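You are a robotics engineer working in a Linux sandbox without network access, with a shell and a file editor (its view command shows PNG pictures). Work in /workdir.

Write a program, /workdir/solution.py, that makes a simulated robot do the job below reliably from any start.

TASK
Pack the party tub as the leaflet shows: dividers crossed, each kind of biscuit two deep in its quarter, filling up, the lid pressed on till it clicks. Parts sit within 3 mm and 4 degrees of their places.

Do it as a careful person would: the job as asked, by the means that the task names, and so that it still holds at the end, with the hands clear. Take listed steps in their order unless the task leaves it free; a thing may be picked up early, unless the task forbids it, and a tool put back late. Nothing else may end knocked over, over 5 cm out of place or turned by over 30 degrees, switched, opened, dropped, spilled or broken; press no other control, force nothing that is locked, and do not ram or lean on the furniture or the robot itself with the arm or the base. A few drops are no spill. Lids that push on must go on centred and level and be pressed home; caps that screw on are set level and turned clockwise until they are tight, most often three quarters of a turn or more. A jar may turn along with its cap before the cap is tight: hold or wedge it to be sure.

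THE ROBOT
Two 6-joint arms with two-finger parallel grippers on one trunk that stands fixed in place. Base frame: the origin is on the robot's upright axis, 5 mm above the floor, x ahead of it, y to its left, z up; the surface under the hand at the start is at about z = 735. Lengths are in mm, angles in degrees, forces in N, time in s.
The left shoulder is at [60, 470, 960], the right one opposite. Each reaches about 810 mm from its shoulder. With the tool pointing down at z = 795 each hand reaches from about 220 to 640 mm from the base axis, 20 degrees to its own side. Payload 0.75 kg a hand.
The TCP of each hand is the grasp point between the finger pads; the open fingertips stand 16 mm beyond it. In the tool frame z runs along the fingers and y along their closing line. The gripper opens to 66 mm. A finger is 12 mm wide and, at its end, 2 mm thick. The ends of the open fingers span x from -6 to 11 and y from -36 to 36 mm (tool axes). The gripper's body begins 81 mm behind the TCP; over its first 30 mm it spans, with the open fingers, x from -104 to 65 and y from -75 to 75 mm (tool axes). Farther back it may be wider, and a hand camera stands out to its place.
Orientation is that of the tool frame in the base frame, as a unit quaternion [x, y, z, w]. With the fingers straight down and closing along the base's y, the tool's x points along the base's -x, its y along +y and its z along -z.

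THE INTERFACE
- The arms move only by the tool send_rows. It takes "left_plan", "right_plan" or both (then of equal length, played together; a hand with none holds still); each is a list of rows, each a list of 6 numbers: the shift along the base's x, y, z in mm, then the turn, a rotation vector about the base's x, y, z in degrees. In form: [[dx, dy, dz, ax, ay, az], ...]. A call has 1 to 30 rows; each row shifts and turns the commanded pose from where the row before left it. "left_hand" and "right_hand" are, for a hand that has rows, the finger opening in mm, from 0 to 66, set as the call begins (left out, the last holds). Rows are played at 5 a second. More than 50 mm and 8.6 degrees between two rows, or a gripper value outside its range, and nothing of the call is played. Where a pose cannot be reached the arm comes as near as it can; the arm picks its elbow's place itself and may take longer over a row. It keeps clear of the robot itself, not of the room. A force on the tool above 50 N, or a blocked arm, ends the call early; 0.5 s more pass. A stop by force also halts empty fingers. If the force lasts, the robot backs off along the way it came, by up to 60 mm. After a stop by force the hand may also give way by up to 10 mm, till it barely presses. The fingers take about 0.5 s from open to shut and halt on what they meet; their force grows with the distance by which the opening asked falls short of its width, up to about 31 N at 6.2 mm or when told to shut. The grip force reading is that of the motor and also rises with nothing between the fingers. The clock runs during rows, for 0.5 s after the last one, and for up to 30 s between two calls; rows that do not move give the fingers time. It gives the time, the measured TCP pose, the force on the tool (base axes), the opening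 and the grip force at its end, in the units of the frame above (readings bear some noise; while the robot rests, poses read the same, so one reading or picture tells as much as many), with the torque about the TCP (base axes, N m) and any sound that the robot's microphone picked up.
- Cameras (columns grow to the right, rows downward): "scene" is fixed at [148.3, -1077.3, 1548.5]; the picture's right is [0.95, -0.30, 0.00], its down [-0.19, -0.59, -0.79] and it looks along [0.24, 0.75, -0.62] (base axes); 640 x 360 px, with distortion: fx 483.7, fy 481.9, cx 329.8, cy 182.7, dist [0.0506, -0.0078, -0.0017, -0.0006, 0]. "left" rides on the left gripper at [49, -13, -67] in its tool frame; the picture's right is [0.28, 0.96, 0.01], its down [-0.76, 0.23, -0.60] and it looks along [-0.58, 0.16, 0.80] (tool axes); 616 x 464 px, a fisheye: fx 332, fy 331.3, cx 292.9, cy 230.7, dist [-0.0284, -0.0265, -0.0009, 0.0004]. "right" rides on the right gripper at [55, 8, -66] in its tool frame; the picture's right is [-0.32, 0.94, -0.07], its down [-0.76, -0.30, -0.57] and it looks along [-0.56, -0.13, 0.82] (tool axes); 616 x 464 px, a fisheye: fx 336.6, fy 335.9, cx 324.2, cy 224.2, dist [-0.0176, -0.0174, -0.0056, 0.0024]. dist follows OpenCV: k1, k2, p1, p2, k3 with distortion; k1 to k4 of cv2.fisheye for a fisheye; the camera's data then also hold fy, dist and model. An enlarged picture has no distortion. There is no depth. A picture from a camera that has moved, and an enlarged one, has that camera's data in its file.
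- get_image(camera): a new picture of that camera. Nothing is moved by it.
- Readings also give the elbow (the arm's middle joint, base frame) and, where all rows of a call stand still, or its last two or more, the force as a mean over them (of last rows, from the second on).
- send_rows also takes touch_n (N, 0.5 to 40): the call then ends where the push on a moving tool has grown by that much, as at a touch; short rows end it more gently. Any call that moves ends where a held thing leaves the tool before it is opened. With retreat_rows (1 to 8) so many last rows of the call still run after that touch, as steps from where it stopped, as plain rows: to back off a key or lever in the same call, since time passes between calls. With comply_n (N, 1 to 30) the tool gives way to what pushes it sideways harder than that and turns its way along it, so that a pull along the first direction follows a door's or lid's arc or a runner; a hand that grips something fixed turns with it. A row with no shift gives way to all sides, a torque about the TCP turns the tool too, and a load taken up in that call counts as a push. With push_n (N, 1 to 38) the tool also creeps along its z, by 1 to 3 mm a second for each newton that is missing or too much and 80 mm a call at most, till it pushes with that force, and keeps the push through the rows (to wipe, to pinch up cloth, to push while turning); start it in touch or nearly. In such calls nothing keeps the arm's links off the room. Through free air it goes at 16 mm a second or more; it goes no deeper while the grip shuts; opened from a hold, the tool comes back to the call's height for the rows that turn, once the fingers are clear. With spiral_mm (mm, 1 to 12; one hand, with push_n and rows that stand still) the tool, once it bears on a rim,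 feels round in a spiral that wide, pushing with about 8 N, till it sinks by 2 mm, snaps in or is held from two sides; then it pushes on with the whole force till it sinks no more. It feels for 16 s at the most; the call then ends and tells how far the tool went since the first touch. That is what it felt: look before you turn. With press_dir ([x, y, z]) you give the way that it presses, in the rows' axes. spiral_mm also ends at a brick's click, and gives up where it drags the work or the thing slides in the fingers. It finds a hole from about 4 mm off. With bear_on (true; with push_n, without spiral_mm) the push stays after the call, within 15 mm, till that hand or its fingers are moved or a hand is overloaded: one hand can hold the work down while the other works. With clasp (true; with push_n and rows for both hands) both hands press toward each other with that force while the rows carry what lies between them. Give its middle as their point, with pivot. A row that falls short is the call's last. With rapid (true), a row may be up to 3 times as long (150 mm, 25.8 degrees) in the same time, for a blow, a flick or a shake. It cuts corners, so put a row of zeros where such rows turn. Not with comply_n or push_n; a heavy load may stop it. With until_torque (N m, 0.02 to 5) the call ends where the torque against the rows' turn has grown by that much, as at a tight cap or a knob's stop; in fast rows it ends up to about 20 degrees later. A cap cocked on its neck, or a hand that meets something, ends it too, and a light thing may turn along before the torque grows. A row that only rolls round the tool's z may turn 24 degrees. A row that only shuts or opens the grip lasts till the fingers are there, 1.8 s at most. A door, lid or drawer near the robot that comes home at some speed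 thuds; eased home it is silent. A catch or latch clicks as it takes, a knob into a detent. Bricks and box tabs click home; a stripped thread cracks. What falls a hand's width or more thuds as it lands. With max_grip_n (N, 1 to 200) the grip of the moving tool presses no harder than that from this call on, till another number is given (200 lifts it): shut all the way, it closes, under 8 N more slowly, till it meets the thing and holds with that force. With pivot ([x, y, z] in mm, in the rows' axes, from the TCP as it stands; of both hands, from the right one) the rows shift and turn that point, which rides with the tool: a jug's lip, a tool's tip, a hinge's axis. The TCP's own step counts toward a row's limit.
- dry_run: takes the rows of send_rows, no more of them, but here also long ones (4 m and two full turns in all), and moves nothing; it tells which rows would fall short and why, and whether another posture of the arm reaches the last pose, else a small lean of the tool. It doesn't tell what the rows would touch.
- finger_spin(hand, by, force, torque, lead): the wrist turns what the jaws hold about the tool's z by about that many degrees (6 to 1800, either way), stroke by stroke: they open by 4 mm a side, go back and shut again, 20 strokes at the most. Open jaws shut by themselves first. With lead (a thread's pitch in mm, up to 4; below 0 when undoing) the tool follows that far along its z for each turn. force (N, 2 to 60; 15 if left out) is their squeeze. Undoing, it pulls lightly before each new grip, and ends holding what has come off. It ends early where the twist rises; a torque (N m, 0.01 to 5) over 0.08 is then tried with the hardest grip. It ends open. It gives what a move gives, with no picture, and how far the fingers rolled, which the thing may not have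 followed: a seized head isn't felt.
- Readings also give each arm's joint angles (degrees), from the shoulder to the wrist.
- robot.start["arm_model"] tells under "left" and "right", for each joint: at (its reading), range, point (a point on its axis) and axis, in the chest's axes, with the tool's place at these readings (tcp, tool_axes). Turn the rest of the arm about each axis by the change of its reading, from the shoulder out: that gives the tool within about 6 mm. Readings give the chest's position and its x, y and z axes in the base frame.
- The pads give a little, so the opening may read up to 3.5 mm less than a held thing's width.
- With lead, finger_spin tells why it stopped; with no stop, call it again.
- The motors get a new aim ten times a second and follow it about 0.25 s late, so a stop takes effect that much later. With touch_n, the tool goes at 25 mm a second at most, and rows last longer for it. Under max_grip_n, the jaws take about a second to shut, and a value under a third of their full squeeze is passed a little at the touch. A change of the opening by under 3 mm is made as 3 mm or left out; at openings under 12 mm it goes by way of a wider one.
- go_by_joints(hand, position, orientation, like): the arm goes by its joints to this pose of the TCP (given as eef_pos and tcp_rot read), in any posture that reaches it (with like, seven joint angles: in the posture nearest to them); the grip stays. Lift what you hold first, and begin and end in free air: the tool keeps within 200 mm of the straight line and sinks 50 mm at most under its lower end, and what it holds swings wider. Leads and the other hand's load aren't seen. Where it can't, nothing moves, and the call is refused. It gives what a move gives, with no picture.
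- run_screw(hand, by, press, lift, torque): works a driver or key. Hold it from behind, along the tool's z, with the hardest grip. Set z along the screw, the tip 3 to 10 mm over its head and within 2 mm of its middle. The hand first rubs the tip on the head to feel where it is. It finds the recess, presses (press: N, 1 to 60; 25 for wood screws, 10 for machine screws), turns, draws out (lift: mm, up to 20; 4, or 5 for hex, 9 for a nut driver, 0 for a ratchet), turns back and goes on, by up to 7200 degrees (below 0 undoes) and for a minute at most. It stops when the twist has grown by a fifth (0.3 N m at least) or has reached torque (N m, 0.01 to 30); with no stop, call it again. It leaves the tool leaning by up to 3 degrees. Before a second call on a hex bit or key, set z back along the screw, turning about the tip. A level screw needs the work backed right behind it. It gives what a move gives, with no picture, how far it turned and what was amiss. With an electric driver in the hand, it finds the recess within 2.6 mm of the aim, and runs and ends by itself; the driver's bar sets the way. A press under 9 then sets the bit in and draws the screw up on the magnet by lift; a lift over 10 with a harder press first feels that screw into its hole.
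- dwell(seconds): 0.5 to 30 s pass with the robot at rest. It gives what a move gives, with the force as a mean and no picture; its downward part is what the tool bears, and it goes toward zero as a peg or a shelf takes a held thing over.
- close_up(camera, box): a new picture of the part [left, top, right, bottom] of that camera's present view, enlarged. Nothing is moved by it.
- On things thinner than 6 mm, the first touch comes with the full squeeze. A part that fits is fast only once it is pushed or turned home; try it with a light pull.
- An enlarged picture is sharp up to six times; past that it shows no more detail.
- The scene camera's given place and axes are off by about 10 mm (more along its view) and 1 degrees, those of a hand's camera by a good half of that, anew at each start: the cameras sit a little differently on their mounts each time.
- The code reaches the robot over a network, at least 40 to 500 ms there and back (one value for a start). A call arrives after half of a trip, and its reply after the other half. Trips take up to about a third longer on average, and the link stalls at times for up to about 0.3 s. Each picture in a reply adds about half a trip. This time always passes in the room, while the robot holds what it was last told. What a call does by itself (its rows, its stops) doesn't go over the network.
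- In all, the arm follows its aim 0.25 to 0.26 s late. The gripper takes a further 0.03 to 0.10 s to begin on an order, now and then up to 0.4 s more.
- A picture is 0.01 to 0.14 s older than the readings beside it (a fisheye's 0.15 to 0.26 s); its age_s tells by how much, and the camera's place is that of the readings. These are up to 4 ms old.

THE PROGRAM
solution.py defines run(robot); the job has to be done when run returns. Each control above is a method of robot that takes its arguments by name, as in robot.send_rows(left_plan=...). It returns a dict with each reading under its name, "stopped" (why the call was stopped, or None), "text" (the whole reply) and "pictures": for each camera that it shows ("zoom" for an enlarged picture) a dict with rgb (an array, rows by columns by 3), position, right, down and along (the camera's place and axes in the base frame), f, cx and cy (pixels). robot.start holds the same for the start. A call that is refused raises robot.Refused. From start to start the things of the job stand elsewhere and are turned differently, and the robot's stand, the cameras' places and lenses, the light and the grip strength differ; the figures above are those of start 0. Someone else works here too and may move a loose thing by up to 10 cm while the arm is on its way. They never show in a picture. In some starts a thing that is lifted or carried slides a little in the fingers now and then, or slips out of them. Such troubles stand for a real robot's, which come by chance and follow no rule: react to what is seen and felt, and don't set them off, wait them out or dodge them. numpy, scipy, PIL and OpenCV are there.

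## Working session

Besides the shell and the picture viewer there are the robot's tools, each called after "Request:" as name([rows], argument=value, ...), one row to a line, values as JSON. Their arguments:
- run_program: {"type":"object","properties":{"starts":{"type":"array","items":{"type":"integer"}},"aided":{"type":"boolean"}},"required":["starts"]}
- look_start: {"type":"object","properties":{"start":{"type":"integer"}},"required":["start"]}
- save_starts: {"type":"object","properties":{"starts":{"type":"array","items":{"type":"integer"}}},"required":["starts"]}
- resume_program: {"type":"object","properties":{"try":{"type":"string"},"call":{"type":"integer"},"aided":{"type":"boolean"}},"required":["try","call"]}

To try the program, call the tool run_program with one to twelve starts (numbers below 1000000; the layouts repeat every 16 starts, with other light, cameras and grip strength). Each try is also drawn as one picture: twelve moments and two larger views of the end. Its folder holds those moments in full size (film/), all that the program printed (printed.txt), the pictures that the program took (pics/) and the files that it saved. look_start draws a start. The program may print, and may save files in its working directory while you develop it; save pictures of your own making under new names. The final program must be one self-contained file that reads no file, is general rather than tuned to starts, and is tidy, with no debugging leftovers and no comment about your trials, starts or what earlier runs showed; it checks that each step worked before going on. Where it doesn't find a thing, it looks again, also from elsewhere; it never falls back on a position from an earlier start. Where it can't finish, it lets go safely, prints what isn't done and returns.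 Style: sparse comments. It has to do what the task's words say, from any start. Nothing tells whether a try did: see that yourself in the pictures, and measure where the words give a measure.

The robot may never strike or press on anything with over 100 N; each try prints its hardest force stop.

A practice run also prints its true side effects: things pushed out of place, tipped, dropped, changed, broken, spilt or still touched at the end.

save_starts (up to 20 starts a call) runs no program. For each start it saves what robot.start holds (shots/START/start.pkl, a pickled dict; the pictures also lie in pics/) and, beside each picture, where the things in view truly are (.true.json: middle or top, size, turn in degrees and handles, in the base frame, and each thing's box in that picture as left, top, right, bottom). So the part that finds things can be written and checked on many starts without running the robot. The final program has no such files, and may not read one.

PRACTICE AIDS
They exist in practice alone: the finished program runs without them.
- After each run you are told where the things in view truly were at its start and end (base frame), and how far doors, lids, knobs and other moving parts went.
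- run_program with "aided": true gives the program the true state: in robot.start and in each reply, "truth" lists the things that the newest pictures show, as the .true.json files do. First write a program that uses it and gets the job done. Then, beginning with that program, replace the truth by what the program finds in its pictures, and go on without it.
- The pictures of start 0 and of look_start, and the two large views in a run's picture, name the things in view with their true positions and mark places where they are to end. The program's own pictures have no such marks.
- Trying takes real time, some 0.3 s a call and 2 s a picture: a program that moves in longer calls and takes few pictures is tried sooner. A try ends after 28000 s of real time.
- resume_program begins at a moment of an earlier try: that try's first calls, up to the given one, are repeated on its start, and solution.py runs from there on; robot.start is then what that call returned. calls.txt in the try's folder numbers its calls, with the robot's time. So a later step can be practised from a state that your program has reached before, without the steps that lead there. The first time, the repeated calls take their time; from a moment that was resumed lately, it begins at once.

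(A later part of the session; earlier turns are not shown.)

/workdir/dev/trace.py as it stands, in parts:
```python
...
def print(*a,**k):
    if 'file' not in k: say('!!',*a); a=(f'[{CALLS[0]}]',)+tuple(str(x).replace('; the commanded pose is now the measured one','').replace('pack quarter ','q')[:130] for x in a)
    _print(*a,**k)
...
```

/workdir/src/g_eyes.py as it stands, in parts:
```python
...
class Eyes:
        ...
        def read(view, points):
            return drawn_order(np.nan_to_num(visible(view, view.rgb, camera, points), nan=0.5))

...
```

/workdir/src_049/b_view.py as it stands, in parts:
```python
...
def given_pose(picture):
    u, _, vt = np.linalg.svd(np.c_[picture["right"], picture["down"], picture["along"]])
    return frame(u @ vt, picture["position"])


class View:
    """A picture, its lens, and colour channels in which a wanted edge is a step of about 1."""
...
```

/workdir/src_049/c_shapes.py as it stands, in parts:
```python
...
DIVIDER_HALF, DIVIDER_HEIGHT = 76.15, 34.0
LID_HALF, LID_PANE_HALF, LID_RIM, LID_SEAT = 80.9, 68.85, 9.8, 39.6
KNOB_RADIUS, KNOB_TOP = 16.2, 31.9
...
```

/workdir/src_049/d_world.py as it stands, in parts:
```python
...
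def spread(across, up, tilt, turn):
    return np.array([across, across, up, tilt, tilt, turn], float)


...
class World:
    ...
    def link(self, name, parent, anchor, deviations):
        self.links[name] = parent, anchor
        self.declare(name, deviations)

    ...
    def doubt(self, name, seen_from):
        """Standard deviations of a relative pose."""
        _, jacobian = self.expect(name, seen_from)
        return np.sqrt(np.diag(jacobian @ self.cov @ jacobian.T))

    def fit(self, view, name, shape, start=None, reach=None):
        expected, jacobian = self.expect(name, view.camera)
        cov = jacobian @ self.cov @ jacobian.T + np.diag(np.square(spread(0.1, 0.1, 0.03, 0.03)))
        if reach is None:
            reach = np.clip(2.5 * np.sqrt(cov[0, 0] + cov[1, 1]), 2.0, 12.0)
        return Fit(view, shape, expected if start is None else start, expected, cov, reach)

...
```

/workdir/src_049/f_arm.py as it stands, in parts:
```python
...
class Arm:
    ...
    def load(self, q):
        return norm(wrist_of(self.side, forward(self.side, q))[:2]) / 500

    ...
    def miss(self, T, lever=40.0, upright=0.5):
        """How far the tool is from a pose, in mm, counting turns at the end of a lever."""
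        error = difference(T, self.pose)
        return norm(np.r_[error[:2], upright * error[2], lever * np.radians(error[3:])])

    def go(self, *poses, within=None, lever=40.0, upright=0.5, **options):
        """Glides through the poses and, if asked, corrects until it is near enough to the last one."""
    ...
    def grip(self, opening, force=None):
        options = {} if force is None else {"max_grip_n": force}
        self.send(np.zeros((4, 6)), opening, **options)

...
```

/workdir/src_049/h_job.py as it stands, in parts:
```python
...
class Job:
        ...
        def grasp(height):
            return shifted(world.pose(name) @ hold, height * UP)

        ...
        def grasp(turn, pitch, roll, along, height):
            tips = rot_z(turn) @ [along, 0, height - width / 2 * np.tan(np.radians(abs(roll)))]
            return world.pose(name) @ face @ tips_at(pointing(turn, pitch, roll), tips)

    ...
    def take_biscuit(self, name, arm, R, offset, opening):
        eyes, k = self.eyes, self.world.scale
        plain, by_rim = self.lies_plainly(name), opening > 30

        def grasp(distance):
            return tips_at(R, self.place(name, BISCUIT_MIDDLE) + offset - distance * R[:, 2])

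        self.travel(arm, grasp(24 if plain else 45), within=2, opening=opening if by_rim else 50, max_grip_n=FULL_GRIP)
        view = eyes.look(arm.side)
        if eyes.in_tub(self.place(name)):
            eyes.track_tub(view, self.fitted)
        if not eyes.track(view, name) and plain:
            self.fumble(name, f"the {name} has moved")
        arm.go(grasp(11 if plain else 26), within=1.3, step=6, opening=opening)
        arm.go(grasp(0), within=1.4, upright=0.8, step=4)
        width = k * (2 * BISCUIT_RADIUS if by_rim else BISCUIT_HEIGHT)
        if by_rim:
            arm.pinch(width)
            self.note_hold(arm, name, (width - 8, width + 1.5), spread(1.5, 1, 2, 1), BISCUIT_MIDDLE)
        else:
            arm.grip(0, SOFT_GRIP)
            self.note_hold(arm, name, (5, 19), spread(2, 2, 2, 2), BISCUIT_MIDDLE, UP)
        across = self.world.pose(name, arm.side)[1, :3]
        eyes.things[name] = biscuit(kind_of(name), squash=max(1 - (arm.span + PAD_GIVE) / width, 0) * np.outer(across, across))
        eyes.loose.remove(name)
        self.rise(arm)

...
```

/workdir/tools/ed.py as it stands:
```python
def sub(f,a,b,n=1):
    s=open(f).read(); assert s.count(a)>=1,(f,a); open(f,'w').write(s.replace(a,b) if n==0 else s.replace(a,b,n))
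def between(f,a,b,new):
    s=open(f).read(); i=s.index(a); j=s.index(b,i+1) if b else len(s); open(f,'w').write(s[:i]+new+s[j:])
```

```bash
cd /workdir && cat src/g_eyes.py
```

```text
# ---------------------------------------------------------------- finding and following things

class Thing:
    """How a part looks, the convex bodies that hide what is behind it, what it stands on,
    and its play there and in a grip."""

    def __init__(self, shape, pattern, bodies, level, play=(0.5, 0.4), slide=(2.5, 0.5, 2.5, 1, 4, 3)):
        self.shape, self.pattern, self.bodies, self.level = shape, pattern, bodies, level
        self.play, self.slide = spread(25, *play, 10), np.array(slide)


def biscuit(kind=None, channel="colour", play=(4, 3), squash=0.0):
    girth = GIRTHS.get(kind, 1.0)
    shape = partial(biscuit_shape, stretch=np.diag([girth, girth, 1]) - squash, channel=channel)
    return Thing(shape, BISCUIT_PATTERN, [np.r_[ring(22, 0, 16), ring(22, BISCUIT_HEIGHT, 16)]], TRAY_FLOOR, play)


def divider(slot, channel):
    bodies = [box((x, x + 38), (-1.5, 1.5), (0, DIVIDER_HEIGHT)) for x in range(-76, 76, 38)]
    return Thing(partial(divider_shape, slot=slot, channel=channel), DIVIDER_PATTERN, bodies, BOARD_TOP,
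                 slide=(0.7, 0, 2.5, 0, 5, 0))


def fallen_dividers(slot):
    """The ways in which a divider lands: how it then looks, and its pose from where its pattern is found."""
    upright, flat = divider(slot, "any"), Thing(partial(flat_divider_shape, slot=slot), FLAT_PATTERN, [], 18.0, (14, 12))
    upright.pattern, upright.play = RIDGE_PATTERN, spread(25, 8, 2, 10)
    return [(upright, [frame(p=(x, 0, z)) for x in (-16, -8, 0, 8, 16) for z in (-6, 2, 10)]),
            (flat, [frame(rot([90 * side, 0, 0]), (0, side * DIVIDER_HEIGHT / 2, 0)) for side in (-1, 1)])]


def kind_of(name):
    return name.split()[0]


GIRTHS = dict(zip(KINDS, (0.99, 1.003, 1.014, 0.993)))
SLOTS = {"lower divider": 1, "upper divider": -1}
TUB = Thing(tub_shape, TUB_PATTERN, [], 0.0, (0.1, 0.1))
LID_BODIES = [KNOB] + [box((x, x + 54), (LID_PANE_HALF, LID_HALF), (3, 10)) @ R.T for R in SIDES for x in (-81, -27, 27)]
LID = Thing(lid_shape, LID_PATTERN, LID_BODIES, BOARD_TOP)
FALLEN_LID = Thing(lid_shape, LID_PATTERN, LID_BODIES, 22.0, (18, 12))


class Eyes:
    """Takes pictures and feeds what they show to the filter."""

    def __init__(self, robot, world, arms):
        self.robot, self.world, self.arms = robot, world, arms
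        self.things = {}
        self.loose = set()
        self.serial = itertools.count(1)
        self.lenses = {camera: View(picture, camera) for camera, picture in robot.start["pictures"].items()}

    def track_fingers(self, view, side, share=0.7):
        """Finds how a camera truly stands to a hand from the outline of the fingers."""
        def shape(eye):
            return finger_shape(eye, self.arms[side].opening)

        T = self.world.pose(side, view.camera)
        pieces = apply(T, shape(inverse(T)[:3, 3])[0][1])
        inward = 3 * edge_normals(view.project(pieces))
        shifts = np.array(list(itertools.product(range(-20, 21), range(-20, 21), range(-21, 22, 3))), float)
        pixels = view.project(pieces[:, 0] + shifts[:, None])
        light = np.minimum(view.channels["light"], 1.2)
        score = np.nansum(sample(light, pixels - inward) - sample(light, pixels + inward), 1)
        return self.believe(view, side, self.world.fit(view, side, shape, shifted(T, shifts[score.argmax()]), 2.5), share, 8)

    def take(self, camera, points=None):
        """A new picture, enlarged round these points of the base frame where that helps."""
        lens, picture = self.lenses[camera], None
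        if points is not None:
            pixels = lens.project(apply(inverse(self.world.pose(lens.camera)), points))
            low, high = np.clip(pixels.min(0), 0, lens.size), np.clip(pixels.max(0), 0, lens.size)
            if 20 < (high - low).min() and (high - low).max() < 430:
                box = [int(v) for v in np.r_[low, high]]
                picture = self.robot.close_up(camera=camera, box=box)["pictures"]["zoom"]
        if picture is None:
            picture = self.robot.get_image(camera=camera)["pictures"][camera]
        return View(picture, camera)

    def look(self, camera, points=None):
        """A new picture with the robot masked."""
        return self.mask(self.take(camera, points))

    def mask(self, view):
        for side, arm in self.arms.items():
            T = self.world.pose(side, view.camera)
            for finger in (-1, 1):
                taper = np.concatenate([finger_corners(arm.opening, finger, length) for length in (15, 30, 45, 60)])
                for part in (taper, knuckle_corners(arm.opening, finger)):
                    view.hidden += view.patch(apply(T, part), 3)
        black = ((view.channels["light"] < 0.5) & (view.channels["colour"] < 0.45)).astype(np.float32)
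        view.hidden += cv2.dilate(cv2.erode(black, np.ones((7, 7), np.uint8)), np.ones((11, 11), np.uint8))
        return view

    def candidates(self, view, thing, centre, radius, count):
        world = self.world
        base = world.pose("table")[2, 3] + thing.level * world.scale
        return thing.pattern.search(view, world.pose(view.camera), base, world.scale, centre, radius, count)

    def stand(self, name, thing, T):
        """Enters a thing as standing upright at about this place."""
        local = inverse(self.world.pose("table")) @ T
        anchor = frame(rot_z(yaw_of(local)), [*local[:2, 3], thing.level * self.world.scale])
        self.things[name] = thing
        self.world.link(name, "table", anchor, thing.play)

    def placed(self, view, fit):
        """The pose of a fit in the base frame."""
        return self.world.pose(view.camera) @ frame(fit.pose[:3, :3], fit.pose[:3, 3] * self.world.scale)

    def trial(self, view, thing, T, reach=7.0):
        """Fits a thing near this pose without any change to what is known."""
        self.stand("trial", thing, T)
        return self.world.fit(view, "trial", thing.shape, reach=reach)

    def adopt(self, view, name, thing, T, share=0.6, count=22, reach=7.0):
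        """Enters a thing afresh if the picture shows it near this pose."""
        fit = self.trial(view, thing, T, reach)
        good = fit.share >= share and fit.count >= count and fit.surprise < 5
        if good:
            self.stand(name, thing, T)
            self.world.accept(view, name, fit)
        return good

    def refit(self, view, name, start=None, reach=None):
        """Fits a known thing, beginning where it is thought to be or at this pose in the base frame."""
        if start is not None:
            start = inverse(self.world.pose(view.camera)) @ start
            start[:3, 3] /= self.world.scale
        return self.world.fit(view, name, self.things[name].shape, start, reach)

    def best_fit(self, view, name, starts, reach=2.5):
        return max((self.refit(view, name, T, reach) for T in starts), key=lambda fit: fit.support - fit.surprise)

    def believe(self, view, name, fit, share, count):
        good = fit.share >= share and fit.count >= count and fit.surprise < 5
        if good:
            self.world.accept(view, name, fit)
        return good

    def track(self, view, name, share=0.6, count=16, start=None):
        """Refines a thing that is about where it is thought to be."""
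        return self.believe(view, name, self.refit(view, name, start, None if start is None else 6.0), share, count)

    def track_held(self, view, arm):
        """Refines what a hand holds, and masks it."""
        world, name, grip = self.world, arm.held, arm.side + " grip"
        world.fade(grip, 1.0, 0.05 * self.things[name].slide)
        firm, cov = self.refit(view, name), world.cov.copy()
        world.fade(grip, 1.0, self.things[name].slide)
        slid = self.slid_fit(view, name, grip)
        seen = slid.support - slid.surprise > firm.support + 2.5 and self.believe(view, name, slid, 0.6, 14)
        if not seen:
            world.cov = cov
            seen = self.believe(view, name, firm, 0.5, 10) or self.track_swung(view, name, grip)
        view.hidden += self.patch(view, name)
        return seen

    def slid_fit(self, view, name, grip, farthest=4):
        """The best fit of a held thing that may have slid or swung between the fingers."""
        world = self.world
        starts = [world.pose(grip) @ frame(rot_y(swing), drop * UP) @ world.pose(name, grip)
                  for swing in (0, -5, 5, -11, 11) for drop in (0, 4)]
        starts.append(self.placed(view, self.refit(view, name, reach=8.0)))
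        T = self.placed(view, self.best_fit(view, name, starts))
        shifts = np.arange(-farthest, farthest + 1, 2)[:, None] * world.pose(grip)[:3, 0]
        return self.best_fit(view, name, [shifted(T, shift) for shift in shifts], 1.3)

    def track_from_side(self, camera, arm):
        """Measures a held divider against the fingers. The holder's own camera sees it only edge on."""
        world, name, grip = self.world, arm.held, arm.side + " grip"
        world.fade(camera, 1.0, spread(3, 3, 0.2, 0.2))
        view = self.take(camera, apply(world.pose(name), box((-90, 90), (-20, 20), (-20, 70)) * world.scale))
        if self.track_fingers(view, arm.side, 0.5):
            cov = world.cov.copy()
            world.fade(grip, 1.0, [6, 0, 2.5, 0, 5, 0])
            if not self.believe(view, name, self.slid_fit(self.mask(view), name, grip, 18), 0.65, 24):
                world.cov = cov

    def track_swung(self, view, name, grip):
        """Looks for a held thing that has been knocked far round between the fingers."""
        world = self.world
        (side, anchor), mean, cov = world.links[grip], world.mean.copy(), world.cov.copy()

        def swung(angle):
            world.link(grip, side, anchor @ frame(rot_y(angle)), self.things[name].slide)
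            return self.refit(view, name, reach=6.0)

        if self.believe(view, name, swung(max(range(-60, 61, 6), key=lambda angle: swung(angle).support)), 0.7, 20):
            return True
        world.links[grip], world.mean, world.cov = (side, anchor), mean, cov
        return False

    def patch(self, view, name):
        """A mask of what a thing covers in a picture."""
        T = self.world.pose(name, view.camera)
        return sum(view.patch(apply(T, body * self.world.scale), 2) for body in self.things[name].bodies)

    def track_tub(self, view, contents, rim=True):
        """Refines the tub's pose from its own outline and those of its contents, as one body."""
        world = self.world
        parts = [(self.things[name].shape, world.expect(name, "tub")[0]) for name in ["tub"] * rim + contents]

        def shape(eye):
            return [(channel, apply(T, pieces), np.hypot(roughness, 0.2)) for part, T in parts
                    for channel, pieces, roughness in part(apply(inverse(T), eye))]

        fit = max((world.fit(view, "tub", shape, reach=reach) for reach in (2.0, 4.5, 9.0)), key=lambda fit: fit.support)
        return self.believe(view, "tub", fit, 0.5, 14)

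    def find(self, view, name):
        """Tracks the tub or the lid, and searches round its place if it is not there."""
        if self.track(view, name, share=0.68):
            return True
        thing, last = self.things[name], self.world.pose(name)
        for _, T in self.candidates(view, thing, last[:3, 3], 130, 3):
            T = frame(rot_z(yaw_of(last) + wrap(yaw_of(T) - yaw_of(last), 90)), T[:3, 3])
            if self.track(view, name, 0.65, 22, T) or any(
                    self.adopt(view, name, thing, T, 0.7, 30, reach) for reach in (7.0, 18.0)):
                return True
        return False

    def within(self, name, point, margin=0.0):
        """Whether a point lies over or under the tub or the lid."""
        return bool(name in self.things and abs(apply(inverse(self.world.pose(name)), point)[:2]).max()
                    < TUB_HALF * self.world.scale + margin)

    def in_tub(self, point, margin=0.0):
        return self.within("tub", point, margin)

    def new_name(self, kind):
        return f"{kind} biscuit {next(self.serial)}"

    def of_kind(self, kind):
        return sorted(name for name in self.loose if kind_of(name) == kind)

    def notice_biscuits(self, view, play=(4, 3)):
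        """Brings the list of biscuits outside the tub up to date. Returns those that the picture shows."""
        camera, seen = self.world.pose(view.camera), []
        for score, T in self.candidates(view, biscuit(), camera[:3, 3], 420, 24):
            if score < 0.6 or self.in_tub(T[:3, 3]):
                continue
            # each biscuit entered corrects the camera's place
            fit = self.trial(view, biscuit(play=play), self.world.pose(view.camera) @ inverse(camera) @ T)
            kind, T = biscuit_kind(view, fit.pose), frame(p=self.placed(view, fit)[:3, 3])
            if kind is None or fit.share < 0.65 or fit.count < 24:
                continue
            distances = {name: norm(self.world.pose(name)[:2, 3] - T[:2, 3]) for name in self.of_kind(kind)}
            name = min(distances, key=distances.get, default=None)
            if name is None or distances[name] > 36:
                name = self.new_name(kind)
            if name not in seen and (name in self.loose and self.track(view, name, start=T)
                                     or self.adopt(view, name, biscuit(kind, play=play), T)):
                self.loose.add(name)
                seen.append(name)
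        for name in self.loose - set(seen):
            colour = visible(view, view.channels["colour"], self.world.pose(name, view.camera), ring(14, 8, 12))
            if (colour < 0.3).mean() > 0.9 and not self.in_tub(self.world.pose(name)[:3, 3]):
                self.loose.remove(name)
        return seen

    def blobs(self, view, kind, known, centre, radius):
        """Places with the colour of this kind of biscuit, other than the known ones, the likeliest first."""
        steps = np.arange(-radius, radius, 3.0)
        grid = np.dstack(np.meshgrid(centre[0] + steps, centre[1] + steps, self.world.pose("table")[2, 3] + 15))
        image = kind_mask(view.rgb, kind)
        for name in known:
            image = np.minimum(image, 1 - self.patch(view, name))
        solid = np.nan_to_num(visible(view, image, inverse(self.world.pose(view.camera)), grid))
        score = ndimage.gaussian_filter(solid, 4) - 1.5 * ndimage.gaussian_filter(solid, 12)
        peaks = (score == ndimage.maximum_filter(score, 15)) & (score > 0.1)
        return list(grid[peaks][np.argsort(-score[peaks])])

    def fit_strays(self, shots, kind, centre):
        """The poses in the tub's frame of the biscuits of a kind that lie anyhow near a point.
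        Each shot is a picture and the tub's pose as seen from its camera."""
        k = self.world.scale
        inside, centre = self.in_tub(centre), apply(inverse(self.world.pose("tub")), centre) / k
        disc = np.mgrid[-70:70:2.0, -70:70:2.0].reshape(2, -1).T
        places = np.mgrid[-51:52:3, -51:52:3, 6:55:3].reshape(3, -1).T + centre * [1, 1, 0]
        rays, backing = [], 0
        for view, T in shots:
            eye, dough = inverse(T)[:3, 3] / k, kind_mask(view.rgb, kind)
            # another kind may cover this one
            votes = dough - (1 - dough) * (1 - 0.7 * np.max([kind_mask(view.rgb, other) for other in KINDS], 0))
            points = centre + disc[norm(disc) < 70] @ upright_on(unit(centre - eye))[:, :2].T
            rays.append(np.c_[points, unit(points - eye), np.nan_to_num(visible(view, votes, T, points * k))])
            backing += np.nan_to_num(visible(view, ndimage.grey_closing(dough, 41), T, places * k), nan=0.5)
        points, directions, votes = np.split(np.concatenate(rays), (3, 6), 1)
        depths = -points[:, :2] / directions[:, :2]
        met = points[:, None] + depths[..., None] * directions[:, None]
        depths[(abs(met[..., :2]).max(2) > DIVIDER_HALF) | (met[..., 2] > TUB_FLOOR + DIVIDER_HEIGHT)] = np.inf
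        lines = Sightlines(points, directions, votes[:, 0], TUB_FLOOR if inside else -2)
        guesses = lines.explain(places[backing > backing.max() - 1.2], (depths.min(1), np.zeros(len(points), bool)),
                                0.3 if inside else 0.55)
        return [frame(upright_on(guess[3:]), k * (guess[:3] - BISCUIT_HEIGHT / 2 * guess[3:])) for guess in guesses]

    def biscuit_gap(self, name, points):
        """How far the nearest of these points is outside a biscuit."""
        k = self.world.scale
        local = apply(inverse(self.world.pose(name)), points) - k * BISCUIT_MIDDLE
        return np.maximum(norm(local[:, :2]) - k * BISCUIT_RADIUS, abs(local[:, 2]) - k * BISCUIT_HEIGHT / 2).min()

    def divider_lines(self, view, centre, radius):
        """Poses of what may be upright dividers, unsure along their length."""
        world, lines = self.world, []
        base = world.pose("table")[2, 3] + BOARD_TOP * world.scale
        for pattern, least, most in ((DIVIDER_PATTERN, 0.55, 2), (RIDGE_PATTERN, 0.65, 4)):
            for score, T in pattern.search(view, world.pose(view.camera), base, world.scale, centre, radius, 14):
                if (score > least and len(lines) < most
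                        and not any(self.within(name, T[:3, 3], 2) for name in ("tub", "lid"))
                        and all(abs(apply(inverse(other), T[:3, 3])[1]) > 12 for other in lines)):
                    lines.append(T)
        return lines

    def identify_divider(self, view, centre, name):
        """Enters the divider if the picture shows its slot. Tells whether it does."""
        options = []
        for T in self.divider_lines(view, centre, 110):
            fit = self.trial(view, divider(0, "pale"), T, 5.0)
            scores = slot_scores(view, fit.pose)
            score, shift = scores[SLOTS[name]]
            if fit.share > 0.45 and score > max(1.2, scores[-SLOTS[name]][0]):
                options.append((score, self.placed(view, fit) @ frame(p=(shift * self.world.scale, 0, 0))))
        return any(self.adopt(view, name, divider(SLOTS[name], "pale"), T, 0.55, 20, 2.5)
                   for _, T in sorted(options, key=lambda option: -option[0]))

    def spot_divider(self, view, name, other, centre):
        """Enters a divider that has landed, flat or upright, near a point. Tells whether the picture shows it."""
        world, options = self.world, []
        if other in self.things:
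            self.track(view, other)
            view.hidden += ndimage.grey_dilation(self.patch(view, other), 7)
        for thing, poses in fallen_dividers(SLOTS[name]):
            for (_, T), pose in itertools.product(self.candidates(view, thing, centre, 150, 4), poses):
                link = "table", inverse(world.pose("table")) @ T @ pose, thing.play
                world.link("trial", *link)
                fit = world.fit(view, "trial", thing.shape, reach=7.0)
                on_wall = all(self.in_tub(point, 8) and not self.in_tub(point, -18)
                              for point in apply(self.placed(view, fit), [[-40, 0, 17], [40, 0, 17]]))
                if fit.share >= 0.75 and fit.count >= 36 and not on_wall:
                    options.append((fit, thing, link))
        if not options:
            return False
        fit, thing, link = max(options, key=lambda option: option[0].support / (option[0].seen.sum() + 10))
        self.things[name] = thing
        world.link(name, *link)
        return self.believe(view, name, fit, 0, 0)

    def clutter(self, view, points):
        """How much edge or colour the picture shows at points of the base frame, from 0 to 1; NaN if unseen."""
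        light = np.log(view.channels["light"])
        edges = cv2.morphologyEx(cv2.blur(light, (3, 3)), cv2.MORPH_GRADIENT, np.ones((3, 3), np.uint8))
        image = np.clip(np.maximum(edges / 0.2 - 0.25, view.channels["colour"] / 0.3 - 1), 0, 1)
        return visible(view, image, inverse(self.world.pose(view.camera)), points)

    def crowding(self, view, middle, headings):
        """For each heading of the hand: how much is in the fingers' way beside a biscuit.
        A long dark line counts most, as a finger outside the tray's rim would take the tray along."""
        radius = BISCUIT_RADIUS * self.world.scale
        ridges = ndimage.grey_dilation(ndimage.black_tophat(np.log(view.channels["light"]), 7), 3)
        ridges[ndimage.grey_dilation(view.channels["colour"], 7) > 0.5] = np.nan
        turns, distances = np.arange(0, 360, 4)[:, None], radius + np.arange(-2, 18)
        lines = around([[[[across, along, 0] for along in range(-60, 61, 4)] for across in distances]], len(turns))
        votes = np.tanh(visible(view, ridges, inverse(self.world.pose(view.camera)), middle + lines) / 0.25)
        rims = np.maximum(*(np.nansum(part, 2) / (np.isfinite(part).sum(2) + 2) for part in (votes[..., :20], votes[..., -20:])))
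        pads = around([[x, radius + y, 0] for x in (-8, -4, 0, 4, 8) for y in (4, 6, 8, 10, 13)], 2)
        for heading in headings:
            angles = np.radians(turns - heading)
            reach = (radius + 7.5) * abs(np.sin(angles)) + 5 * abs(np.cos(angles))
            yield (ramp(rims, 0.45, 0.7) * np.clip((reach + 2 - distances) / 8, 0, 1.5)).max() + np.nan_to_num(
                self.clutter(view, middle + pads @ rot_z(heading).T), nan=0.3).mean()

    def read_leaflet(self, side):
        """The kinds in the order of the quarters, if this camera sees them drawn behind the tub."""
        tub = self.world.pose("tub")
        camera = inverse(self.world.pose(side + " camera"))
        up, across = np.mgrid[420:30:-1, 450:-450:-1]
        plane = apply(tub, np.dstack([300 + 0.57 * up, across, 0.82 * up]))

        def read(view, points):
            return drawn_order(np.nan_to_num(visible(view, view.rgb, camera, points), nan=0.5))

        score, _, (row, column) = read(self.look(side), plane)
        if score < 0.04:
            return None
        panel = plane[max(row - 55, 0):row + 55, max(column - 55, 0):column + 55]
        score, order, _ = read(self.take(side, panel[::10, ::10].reshape(-1, 3)), panel)
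        return order if score > 0.15 else None
```

```bash
cd /workdir && cat src/e_search.py; cat tools/score.py; ls runs | tail -15; ls runs/049* | head -30
```

```text
# ---------------------------------------------------------------- searching a picture

TABLE_AREA = np.array([[100.0, -920.0], [800.0, 540.0]])


def around(points, turns):
    return np.concatenate([np.asarray(points, float) @ rot_z(360 * i / turns).T for i in range(turns)])


class Pattern:
    """Probes of three points each: one on the thing, where the channel is high, and two beside it."""

    def __init__(self, channel, probes, step, yaws, scales=(1.0,)):
        self.channel, self.probes, self.step, self.yaws, self.scales = channel, probes, step, yaws, scales

    def search(self, view, camera, base, scale, centre, radius, count):
        """The best upright poses at height base near the centre, as (score, pose)."""
        low = np.maximum(centre[:2] - radius, TABLE_AREA[0])
        size = np.ceil((np.minimum(centre[:2] + radius, TABLE_AREA[1]) - low) / self.step).astype(int)
        if size.min() < 1:
            return []
        rim = int(1.1 * scale * norm(self.probes[..., :2]).max() / self.step) + 2
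        ground = low + (np.moveaxis(np.indices(size + 2 * rim), 0, -1) - rim) * self.step
        image = np.where(view.cover(self.channel) > 0, np.nan, cv2.blur(view.channels[self.channel], (3, 3)))
        levels = {}
        for z in np.unique(self.probes[..., 2]):
            points = np.dstack([ground, np.full(ground.shape[:2], base + z * scale)])
            levels[z] = sample(image, view.project(apply(inverse(camera), points)))
        # one of the two points beside a clear wall may be seen through it
        beside = np.minimum if self.channel == "tint" else np.maximum
        best, best_yaw = np.zeros(size, np.float32), np.zeros(size)
        for yaw, gain in itertools.product(self.yaws, self.scales):
            cells = np.round(self.probes @ rot_z(yaw).T * scale * gain / self.step).astype(int) + rim
            score = np.zeros(size, np.float32)
            for probe, cell in zip(self.probes, cells):
                on, one, other = (levels[z][i:i + size[0], j:j + size[1]] for z, (i, j, _) in zip(probe[:, 2], cell))
                vote = np.clip(on - beside(one, other), -0.3, 0.5)
                score += cv2.patchNaNs(vote, 0)
            score *= 2 / len(self.probes)
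            best_yaw[score > best] = yaw
            best = np.maximum(best, score)
        smooth = cv2.GaussianBlur(best, (0, 0), 0.8)
        found = []
        while len(found) < count and smooth.max() > 0.1:
            i, j = np.unravel_index(smooth.argmax(), smooth.shape)
            found.append((best[i, j], frame(rot_z(best_yaw[i, j]), [*(low + self.step * np.array([i, j])), base])))
            cv2.circle(smooth, (int(j), int(i)), int(20 / self.step), 0, -1)
        return found


TUB_PATTERN = Pattern("tint", around([[[73, y, 23], [89, y, 47], [84, y, 0]] for y in np.linspace(-60, 60, 9)], 4),
                      3.0, range(0, 90, 5), (0.94, 1.0, 1.06))
LID_PATTERN = Pattern("red", around([[[75, y, 10], [90, y, 10], [60, y, 10]] for y in np.linspace(-55, 55, 6)], 4),
                      3.0, range(0, 90, 5), (0.94, 1.0, 1.06))
DIVIDER_PATTERN = Pattern("pale", around([[[x, 0, 17], [x, 14, 17], [x, -14, 17]] for x in np.linspace(6, 70, 9)], 2),
                          1.5, range(0, 180, 3))
RIDGE_PATTERN = Pattern("shine", around([[[x, 0, 34], [x, 4, 34], [x, -4, 34]] for x in np.linspace(6, 70, 9)], 2),
                        1.0, np.arange(0, 180, 1.5))
FLAT_PATTERN = Pattern("shine", around([[[x, 11, 0], [x, 23, 0], [x, 23, 0]] for x in np.linspace(-63, 63, 10)]
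                                       + [[[69, y, 0], [83, y, 0], [83, y, 0]] for y in (-9, 0, 9)], 2),
                       2.0, range(0, 180, 4), (0.95, 1.0, 1.05))
BISCUIT_PATTERN = Pattern("colour", around([[[r, 0, 8], [28, 0, 5], [28, 0, 5]] for r in (12, 17)], 12), 2.0, [0])


KINDS = ("pandan", "butter", "chocolate", "strawberry")
# front left, front right, back right, back left: in the tub, and as drawn on the leaflet
QUARTERS = 39.4 * np.array([[-1, 1], [-1, -1], [1, -1], [1, 1]])
DRAWN_ANGLES = np.radians([198, 295, 20, 112])


def hue_of(rgb):
    red, blue = np.log(rgb[..., 0] / rgb[..., 1]), np.log(rgb[..., 2] / rgb[..., 1])
    return np.degrees(np.arctan2(blue, red)), np.hypot(red, blue)


def kind_mask(rgb, kind):
    """From 0 to 1, how much each pixel has the colour of this kind of biscuit."""
    hue, strength = hue_of(rgb)
    brown = ramp(hue, -68, -56) * ramp(hue, 2, -10) * ramp(rgb[..., 1], 0.5, 0.4)
    low, high = {"pandan": (-142, -91), "butter": (-91, -42), "chocolate": (-70, 5), "strawberry": (-20, 52)}[kind]
    return (ramp(strength, 0.1, 0.26) * ramp(hue, low - 6, low + 6) * ramp(hue, high + 6, high - 6)
            * (brown if kind == "chocolate" else 1 - brown))


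def visible(view, image, T, points):
    """Values of an image at points of a frame given in the camera's; NaN where they are covered."""
    pixels = view.project(apply(T, points))
    values = sample(image, pixels)
    values[~(sample(view.hidden, pixels) < 0.5)] = np.nan
    return values


def biscuit_kind(view, T):
    """The kind of the biscuit at this pose, if it has the colour of one and a filling on top."""
    colours = []
    for points in (ring(15, 11, 24), ring(5, 9, 12)):
        values = visible(view, view.rgb, T, points)
        if np.isnan(values).mean() > 0.6:
            return None
        colours.append(np.nanmedian(values, 0))
    body, filling = colours
    hue, strength = hue_of(body)
    red, green, _ = np.log(filling / body)
    if green < min(red, 0) - 0.17 and -140 < hue < -48:
        return "pandan" if hue < -91 else "butter"
    if strength < 0.14 or green < max(red, 0.1) + 0.1:
        return None
    if red > 0.45:
        return "chocolate" if -70 < hue < 20 else None
    return "strawberry" if -20 < hue < 45 else None


class Sightlines:
    """Rays from several pictures, and for each how much it speaks for a biscuit's dough (1) or against it (-1).
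    A guess at a biscuit is its middle and the normal out of its filling."""

    def __init__(self, points, directions, votes, floor):
        self.points, self.directions, self.votes, self.floor = np.float32(points), np.float32(directions), votes, floor
        self.random = np.random.default_rng(0)

    def cast(self, guesses, every=1, swell=0.0):
        """For each guess and ray: how far along the ray the biscuit is met, and whether dough shows there."""
        points, directions = self.points[::every], self.directions[::every]
        middle, normal = np.split(np.float32(guesses), 2, 1)
        height = normal @ points.T - (normal * middle).sum(1, keepdims=True)
        climb = normal @ directions.T + 1e-6
        a = 1.0001 - climb ** 2
        b = (points * directions).sum(1) - middle @ directions.T - height * climb
        c = norm(points) ** 2 - 2 * middle @ points.T + norm(middle)[:, None] ** 2 - height ** 2
        through, half = -height / climb, (5.3 + swell) / abs(climb)
        depth, top = np.clip(-b / a, through - half, through + half), through + 4.5 / climb
        hit = c + depth * (2 * b + a * depth) < (BISCUIT_RADIUS + swell) ** 2
        filling = (climb < 0) & (c + top * (2 * b + a * top) < FILLING_RADIUS ** 2)
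        return np.where(hit, depth, np.inf), hit & ~filling

    def gain(self, guesses, scene, every=1, swell=0.0):
        """How many more votes are explained when a biscuit is added to a scene of (depths, dough)."""
        depth, dough = self.cast(guesses, every, swell)
        change = (depth < scene[0][::every]) * (dough - np.float32(scene[1][::every]))
        return change @ self.votes[::every] * every

    def added(self, guess, scene):
        (depth,), (dough,) = self.cast([guess])
        return np.minimum(depth, scene[0]), np.where(depth < scene[0], dough, scene[1])

    def search(self, guesses, scene, other=None, steps=(6, 5, 4, 3, 2.2, 1.5, 1, 0.6, 0.4)):
        """Breeds the best guess from these, beside another biscuit."""
        scene = scene if other is None else self.added(other, scene)
        for step in steps:
            lowest = guesses[:, 2] - BISCUIT_RADIUS * norm(guesses[:, 3:5]) - BISCUIT_HEIGHT / 2 * abs(guesses[:, 5])
            score = self.gain(guesses, scene, 7 if step > 2 else 1) - 15 * np.maximum(self.floor - 1.5 - lowest, 0)
            if other is not None:
                apart = guesses[:, :3] - other[:3]
                axial = np.maximum(abs(apart @ other[3:]), abs((apart * guesses[:, 3:]).sum(1)))
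                score -= 15 * np.maximum(np.minimum(BISCUIT_HEIGHT - 1 - axial, 38 - norm(apart)), 0)
            best = guesses[np.argsort(-score)[:int(8 * step) + 3]]
            children = np.repeat(best, 14, 0)
            children += self.random.normal(0, step, children.shape) * np.repeat([0.6, 0.05], 3)
            guesses = np.r_[best, np.c_[children[:, :3], unit(children[:, 3:])]]
        return best[0]

    def explain(self, places, scene, least):
        """The one or two biscuits with their middles near these places that the votes call for, if any."""
        def fresh(*kept):
            normals = unit(self.random.normal(size=(1200, 3)) * [1, 1, 2.5])
            return np.vstack([*kept, np.c_[self.random.choice(places, 1200), normals]])

        def worth(guess, other, swell=0.0):
            return self.gain([guess], scene if other is None else self.added(other, scene), 1, swell)[0] / 800

        single = first = self.search(fresh(), scene)
        second = self.search(fresh(), scene, first)
        for _ in range(2):
            first = self.search(fresh(first), scene, second)
            second = self.search(fresh(second), scene, first)
        pairs = sorted([(first, second), (second, first)], key=lambda pair: -worth(*pair))
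        if worth(first, None) + worth(second, first) < worth(single, None) + 0.1:
            pairs = [(single, None)]
        # a large patch of the same colour would gain by swelling
        return [guess for guess, other in pairs if worth(guess, None) > least and worth(guess, other, 5) < worth(guess, other) - 0.1]


def slot_scores(view, T):
    """For a divider known only by its long edges: {slot: (score, shift of its middle along it)}."""
    along = np.arange(-140, 140.1, 0.5)
    face = np.copysign(1.5, inverse(T)[1, 3])

    def profile(channel, y, z):
        points = np.c_[along, np.full(len(along), y), np.full(len(along), z)]
        values = ndimage.convolve1d(visible(view, view.channels[channel], T, points), np.ones(3) / 3)
        return lambda shift: np.roll(values, -int(round(2 * shift)))

    def vote(values, most):
        return np.clip(np.nan_to_num(values) / most, 0, 1)

    def gap(channel, y, z, most):
        at = profile(channel, y, z)
        return vote(np.minimum(at(-5), at(5)) - at(0), most)

    top = profile("light", 0, DIVIDER_HEIGHT)
    ends = sum(vote(top(s * (DIVIDER_HALF - 3)) - top(s * (DIVIDER_HALF + 3)), 0.3) for s in (-1, 1))
    slots = {1: gap("pale", -face / 2, DIVIDER_HEIGHT, 0.4) + gap("light", 0, DIVIDER_HEIGHT, 0.4),
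             -1: gap("pale", face, 3, 0.4) + gap("pale", face, 9, 0.4)}
    scores = {slot: ndimage.gaussian_filter1d(ends / 2 + slots[slot] - slots[-slot] / 2, 2) * (abs(along) < 55)
              for slot in slots}
    return {slot: (score.max(), along[score.argmax()]) for slot, score in scores.items()}


def drawn_order(sheet):
    """Finds four different biscuits drawn round a point of a flattened leaflet: score, kinds, (row, column)."""
    hue, strength = hue_of(sheet)
    paper = ndimage.uniform_filter(ndimage.maximum_filter(sheet.min(2), 31), 31)
    bright = sheet.max(2) > 0.55 * paper
    marks = {"pandan": (-140 < hue) & (hue < -88) & (strength > 0.2),
             "butter": (-88 < hue) & (hue < -42) & (strength > 0.28) & bright,
             "chocolate": (-70 < hue) & (hue < -5) & (strength > 0.12) & (strength < 0.9) & ~bright,
             "strawberry": (-15 < hue) & (hue < 45) & (strength > 0.18) & (strength < 0.75) & bright}
    marks = {kind: ndimage.maximum_filter(ndimage.gaussian_filter(mark.astype(float), 6), 5)
             for kind, mark in marks.items()}
    results = []
    for radius in (19, 23, 28):
        shifts = np.round(radius * np.c_[-np.sin(DRAWN_ANGLES), np.cos(DRAWN_ANGLES)]).astype(int)
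        at = [{kind: np.roll(mark, -shift, (0, 1)) for kind, mark in marks.items()} for shift in shifts]
        for order in itertools.permutations(KINDS):
            score = np.min([place[kind] for place, kind in zip(at, order)], 0)
            results.append((score.max(), order, np.unravel_index(score.argmax(), score.shape)))
    return max(results)
# score.py RUNPREFIX : end state from the newest truth in each aided log
import sys,pickle,glob,numpy as np
def rz(a): a=np.radians(a); return np.array([[np.cos(a),-np.sin(a)],[np.sin(a),np.cos(a)]])
for d in sorted(glob.glob(f'/workdir/runs/{sys.argv[1]}*')):
    L=pickle.load(open(d+'/log.pkl','rb')); seen={}
    for T in [r['truth'] for _,_,r in L if r.get('truth') and r.get('pictures') and any(t['name']=='party tub' for t in r['truth'])][-12:]:
        tub=[t for t in T if t['name']=='party tub'][0]; k=tub['size'][0]/160; yaw=(tub['yaw']+45)%90-45
        for t in T:
            p=(np.array(t['centre'][:2])-tub['centre'][:2])@rz(yaw); z=t['foot_top_z'][0]-tub['foot_top_z'][0]
            if abs(p).max()>90 or t is tub: continue
            if t['name'].endswith(' biscuit') and z<22: seen['FB'[int(p[0]>0)]+'RL'[int(p[1]>0)]+str(int(z>10))]=(np.hypot(*(p-np.sign(p)*39.4*k)),t['tilt'],t['name'][0])
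            elif 'divider' in t['name'] or t['name']=='tub lid': seen[t['name'][4:7]+str(int(t['tilt']>90))]=(np.hypot(*p),max(min(t['tilt'],180-t['tilt']),abs((t['yaw']-yaw+45)%90-45)),'')
    w=max(seen,key=lambda n:seen[n][0])
    print(d[-8:],len(seen),''.join(seen[n][2] for n in sorted(seen)),f'worst {w} {seen[w][0]:.1f} ang {max(v[1] for v in seen.values()):.0f}',' '.join(f'{seen[n][0]:.1f}' for n in sorted(seen)),'snap'*any('snap' in str(r.get('heard')) for _,_,r in L[-40:]))
046_start113
046_start114
046_start115
047_start108
048_start108
049_start120
049_start121
049_start122
049_start123
049_start124
049_start125
049_start126
049_start127
049_start128
049_start129
runs/049_start120:
calls.txt
film
film.png
log.pkl
pics
printed.txt
snaps.pkl
solution.py
trace.txt
views.pkl

runs/049_start121:
calls.txt
film
film.png
log.pkl
pics
printed.txt
snaps.pkl
solution.py
trace.txt
views.pkl

runs/049_start122:
calls.txt
film
film.png
log.pkl
pics
```

```bash
cd /workdir && cat tools/ed.py && python3 - <<'P'
import glob,pickle,collections
c=collections.Counter()
for f in glob.glob('shots/*/start.pkl'):
    s=pickle.load(open(f,'rb'))
    c[tuple((k,p.get('model')) for k,p in s['pictures'].items())]+=1
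print(c)
P
grep -n "doubt\|scene" src/*.py
```

```text
def sub(f,a,b,n=1):
    s=open(f).read(); assert s.count(a)>=1,(f,a); open(f,'w').write(s.replace(a,b) if n==0 else s.replace(a,b,n))
def between(f,a,b,new):
    s=open(f).read(); i=s.index(a); j=s.index(b,i+1) if b else len(s); open(f,'w').write(s[:i]+new+s[j:])
Counter({(('scene', 'radial'), ('right', 'fisheye'), ('left', 'fisheye')): 36})
src/d_world.py:60:        self.link("scene camera", None, given_pose(start["pictures"]["scene"]), spread(12, 12, 1, 1))
src/d_world.py:133:    def doubt(self, name, seen_from):
src/e_search.py:136:    def gain(self, guesses, scene, every=1, swell=0.0):
src/e_search.py:137:        """How many more votes are explained when a biscuit is added to a scene of (depths, dough)."""
src/e_search.py:139:        change = (depth < scene[0][::every]) * (dough - np.float32(scene[1][::every]))
src/e_search.py:142:    def added(self, guess, scene):
src/e_search.py:144:        return np.minimum(depth, scene[0]), np.where(depth < scene[0], dough, scene[1])
src/e_search.py:146:    def search(self, guesses, scene, other=None, steps=(6, 5, 4, 3, 2.2, 1.5, 1, 0.6, 0.4)):
src/e_search.py:148:        scene = scene if other is None else self.added(other, scene)
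src/e_search.py:151:            score = self.gain(guesses, scene, 7 if step > 2 else 1) - 15 * np.maximum(self.floor - 1.5 - lowest, 0)
src/e_search.py:162:    def explain(self, places, scene, least):
src/e_search.py:169:            return self.gain([guess], scene if other is None else self.added(other, scene), 1, swell)[0] / 800
src/e_search.py:171:        single = first = self.search(fresh(), scene)
src/e_search.py:172:        second = self.search(fresh(), scene, first)
src/e_search.py:174:            first = self.search(fresh(first), scene, second)
src/e_search.py:175:            second = self.search(fresh(second), scene, first)
```

```bash
cd /workdir && python3 - <<'P'
exec(open('tools/ed.py').read())
sub('src/d_world.py','''        self.link("scene camera", None, given_pose(start["pictures"]["scene"]), spread(12, 12, 1, 1))\n''','')
between('src/d_world.py','    def doubt(self','    def fit(self','')
sub('src/g_eyes.py','''{camera: View(picture, camera) for camera, picture in robot.start["pictures"].items()}''','''{side: View(robot.start["pictures"][side], side) for side in arms}''')
sub('src/h_job.py','''        arm.go(grasp(0), within=1.4, upright=0.8, step=4)
''','''        arm.go(grasp(0), within=1.4, upright=0.8, step=4)
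        arm.grip(opening)
        if arm.miss(grasp(0), upright=0.8) > 2.5:
            arm.go(grasp(0), within=1.4, upright=0.8)
''')
P
grep -n "doubt" dev/*.py tools/*.py | head
python3 - <<'P'
# unused names
import re,glob,collections
s='\n'.join(open(f).read() for f in sorted(glob.glob('/workdir/src/*.py')))
w=collections.Counter(re.findall(r'[A-Za-z_]\w*',s))
import ast
t=ast.parse(s)
names=set()
for n in ast.walk(t):
    if isinstance(n,(ast.FunctionDef,ast.ClassDef)): names.add(n.name)
    elif isinstance(n,ast.Name) and isinstance(n.ctx,ast.Store): names.add(n.id)
    elif isinstance(n,ast.Attribute) and isinstance(n.ctx,ast.Store): names.add(n.attr)
    elif isinstance(n,ast.arg): names.add(n.arg)
print([n for n in names if w[n]<2])
# locals stored never loaded
for f in ast.walk(t):
    if isinstance(f,ast.FunctionDef):
        st={n.id for n in ast.walk(f) if isinstance(n,ast.Name) and isinstance(n.ctx,ast.Store)}|{a.arg for a in f.args.args}
        ld={n.id for n in ast.walk(f) if isinstance(n,ast.Name) and isinstance(n.ctx,ast.Load)}
        if st-ld-{'_','self'}: print(f.name,st-ld-{'_','self'})
P
tools/build.sh dev/trace.py
```

```text
dev/g1.py:29:        w=world_of(run); print(run,w['left camera'],w['right camera'],w.doubt('right','right camera'))
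['__getitem__', 'LID_RIM']
2607 solution.py
```

```bash
cd /workdir && python3 - <<'P'
exec(open('tools/ed.py').read())
sub('src/c_shapes.py','LID_HALF, LID_PANE_HALF, LID_RIM, LID_SEAT = 80.9, 68.85, 9.8, 39.6','LID_HALF, LID_PANE_HALF, LID_SEAT = 80.9, 68.85, 39.6')
P
tools/build.sh dev/trace.py
```

```text
2607 solution.py
```

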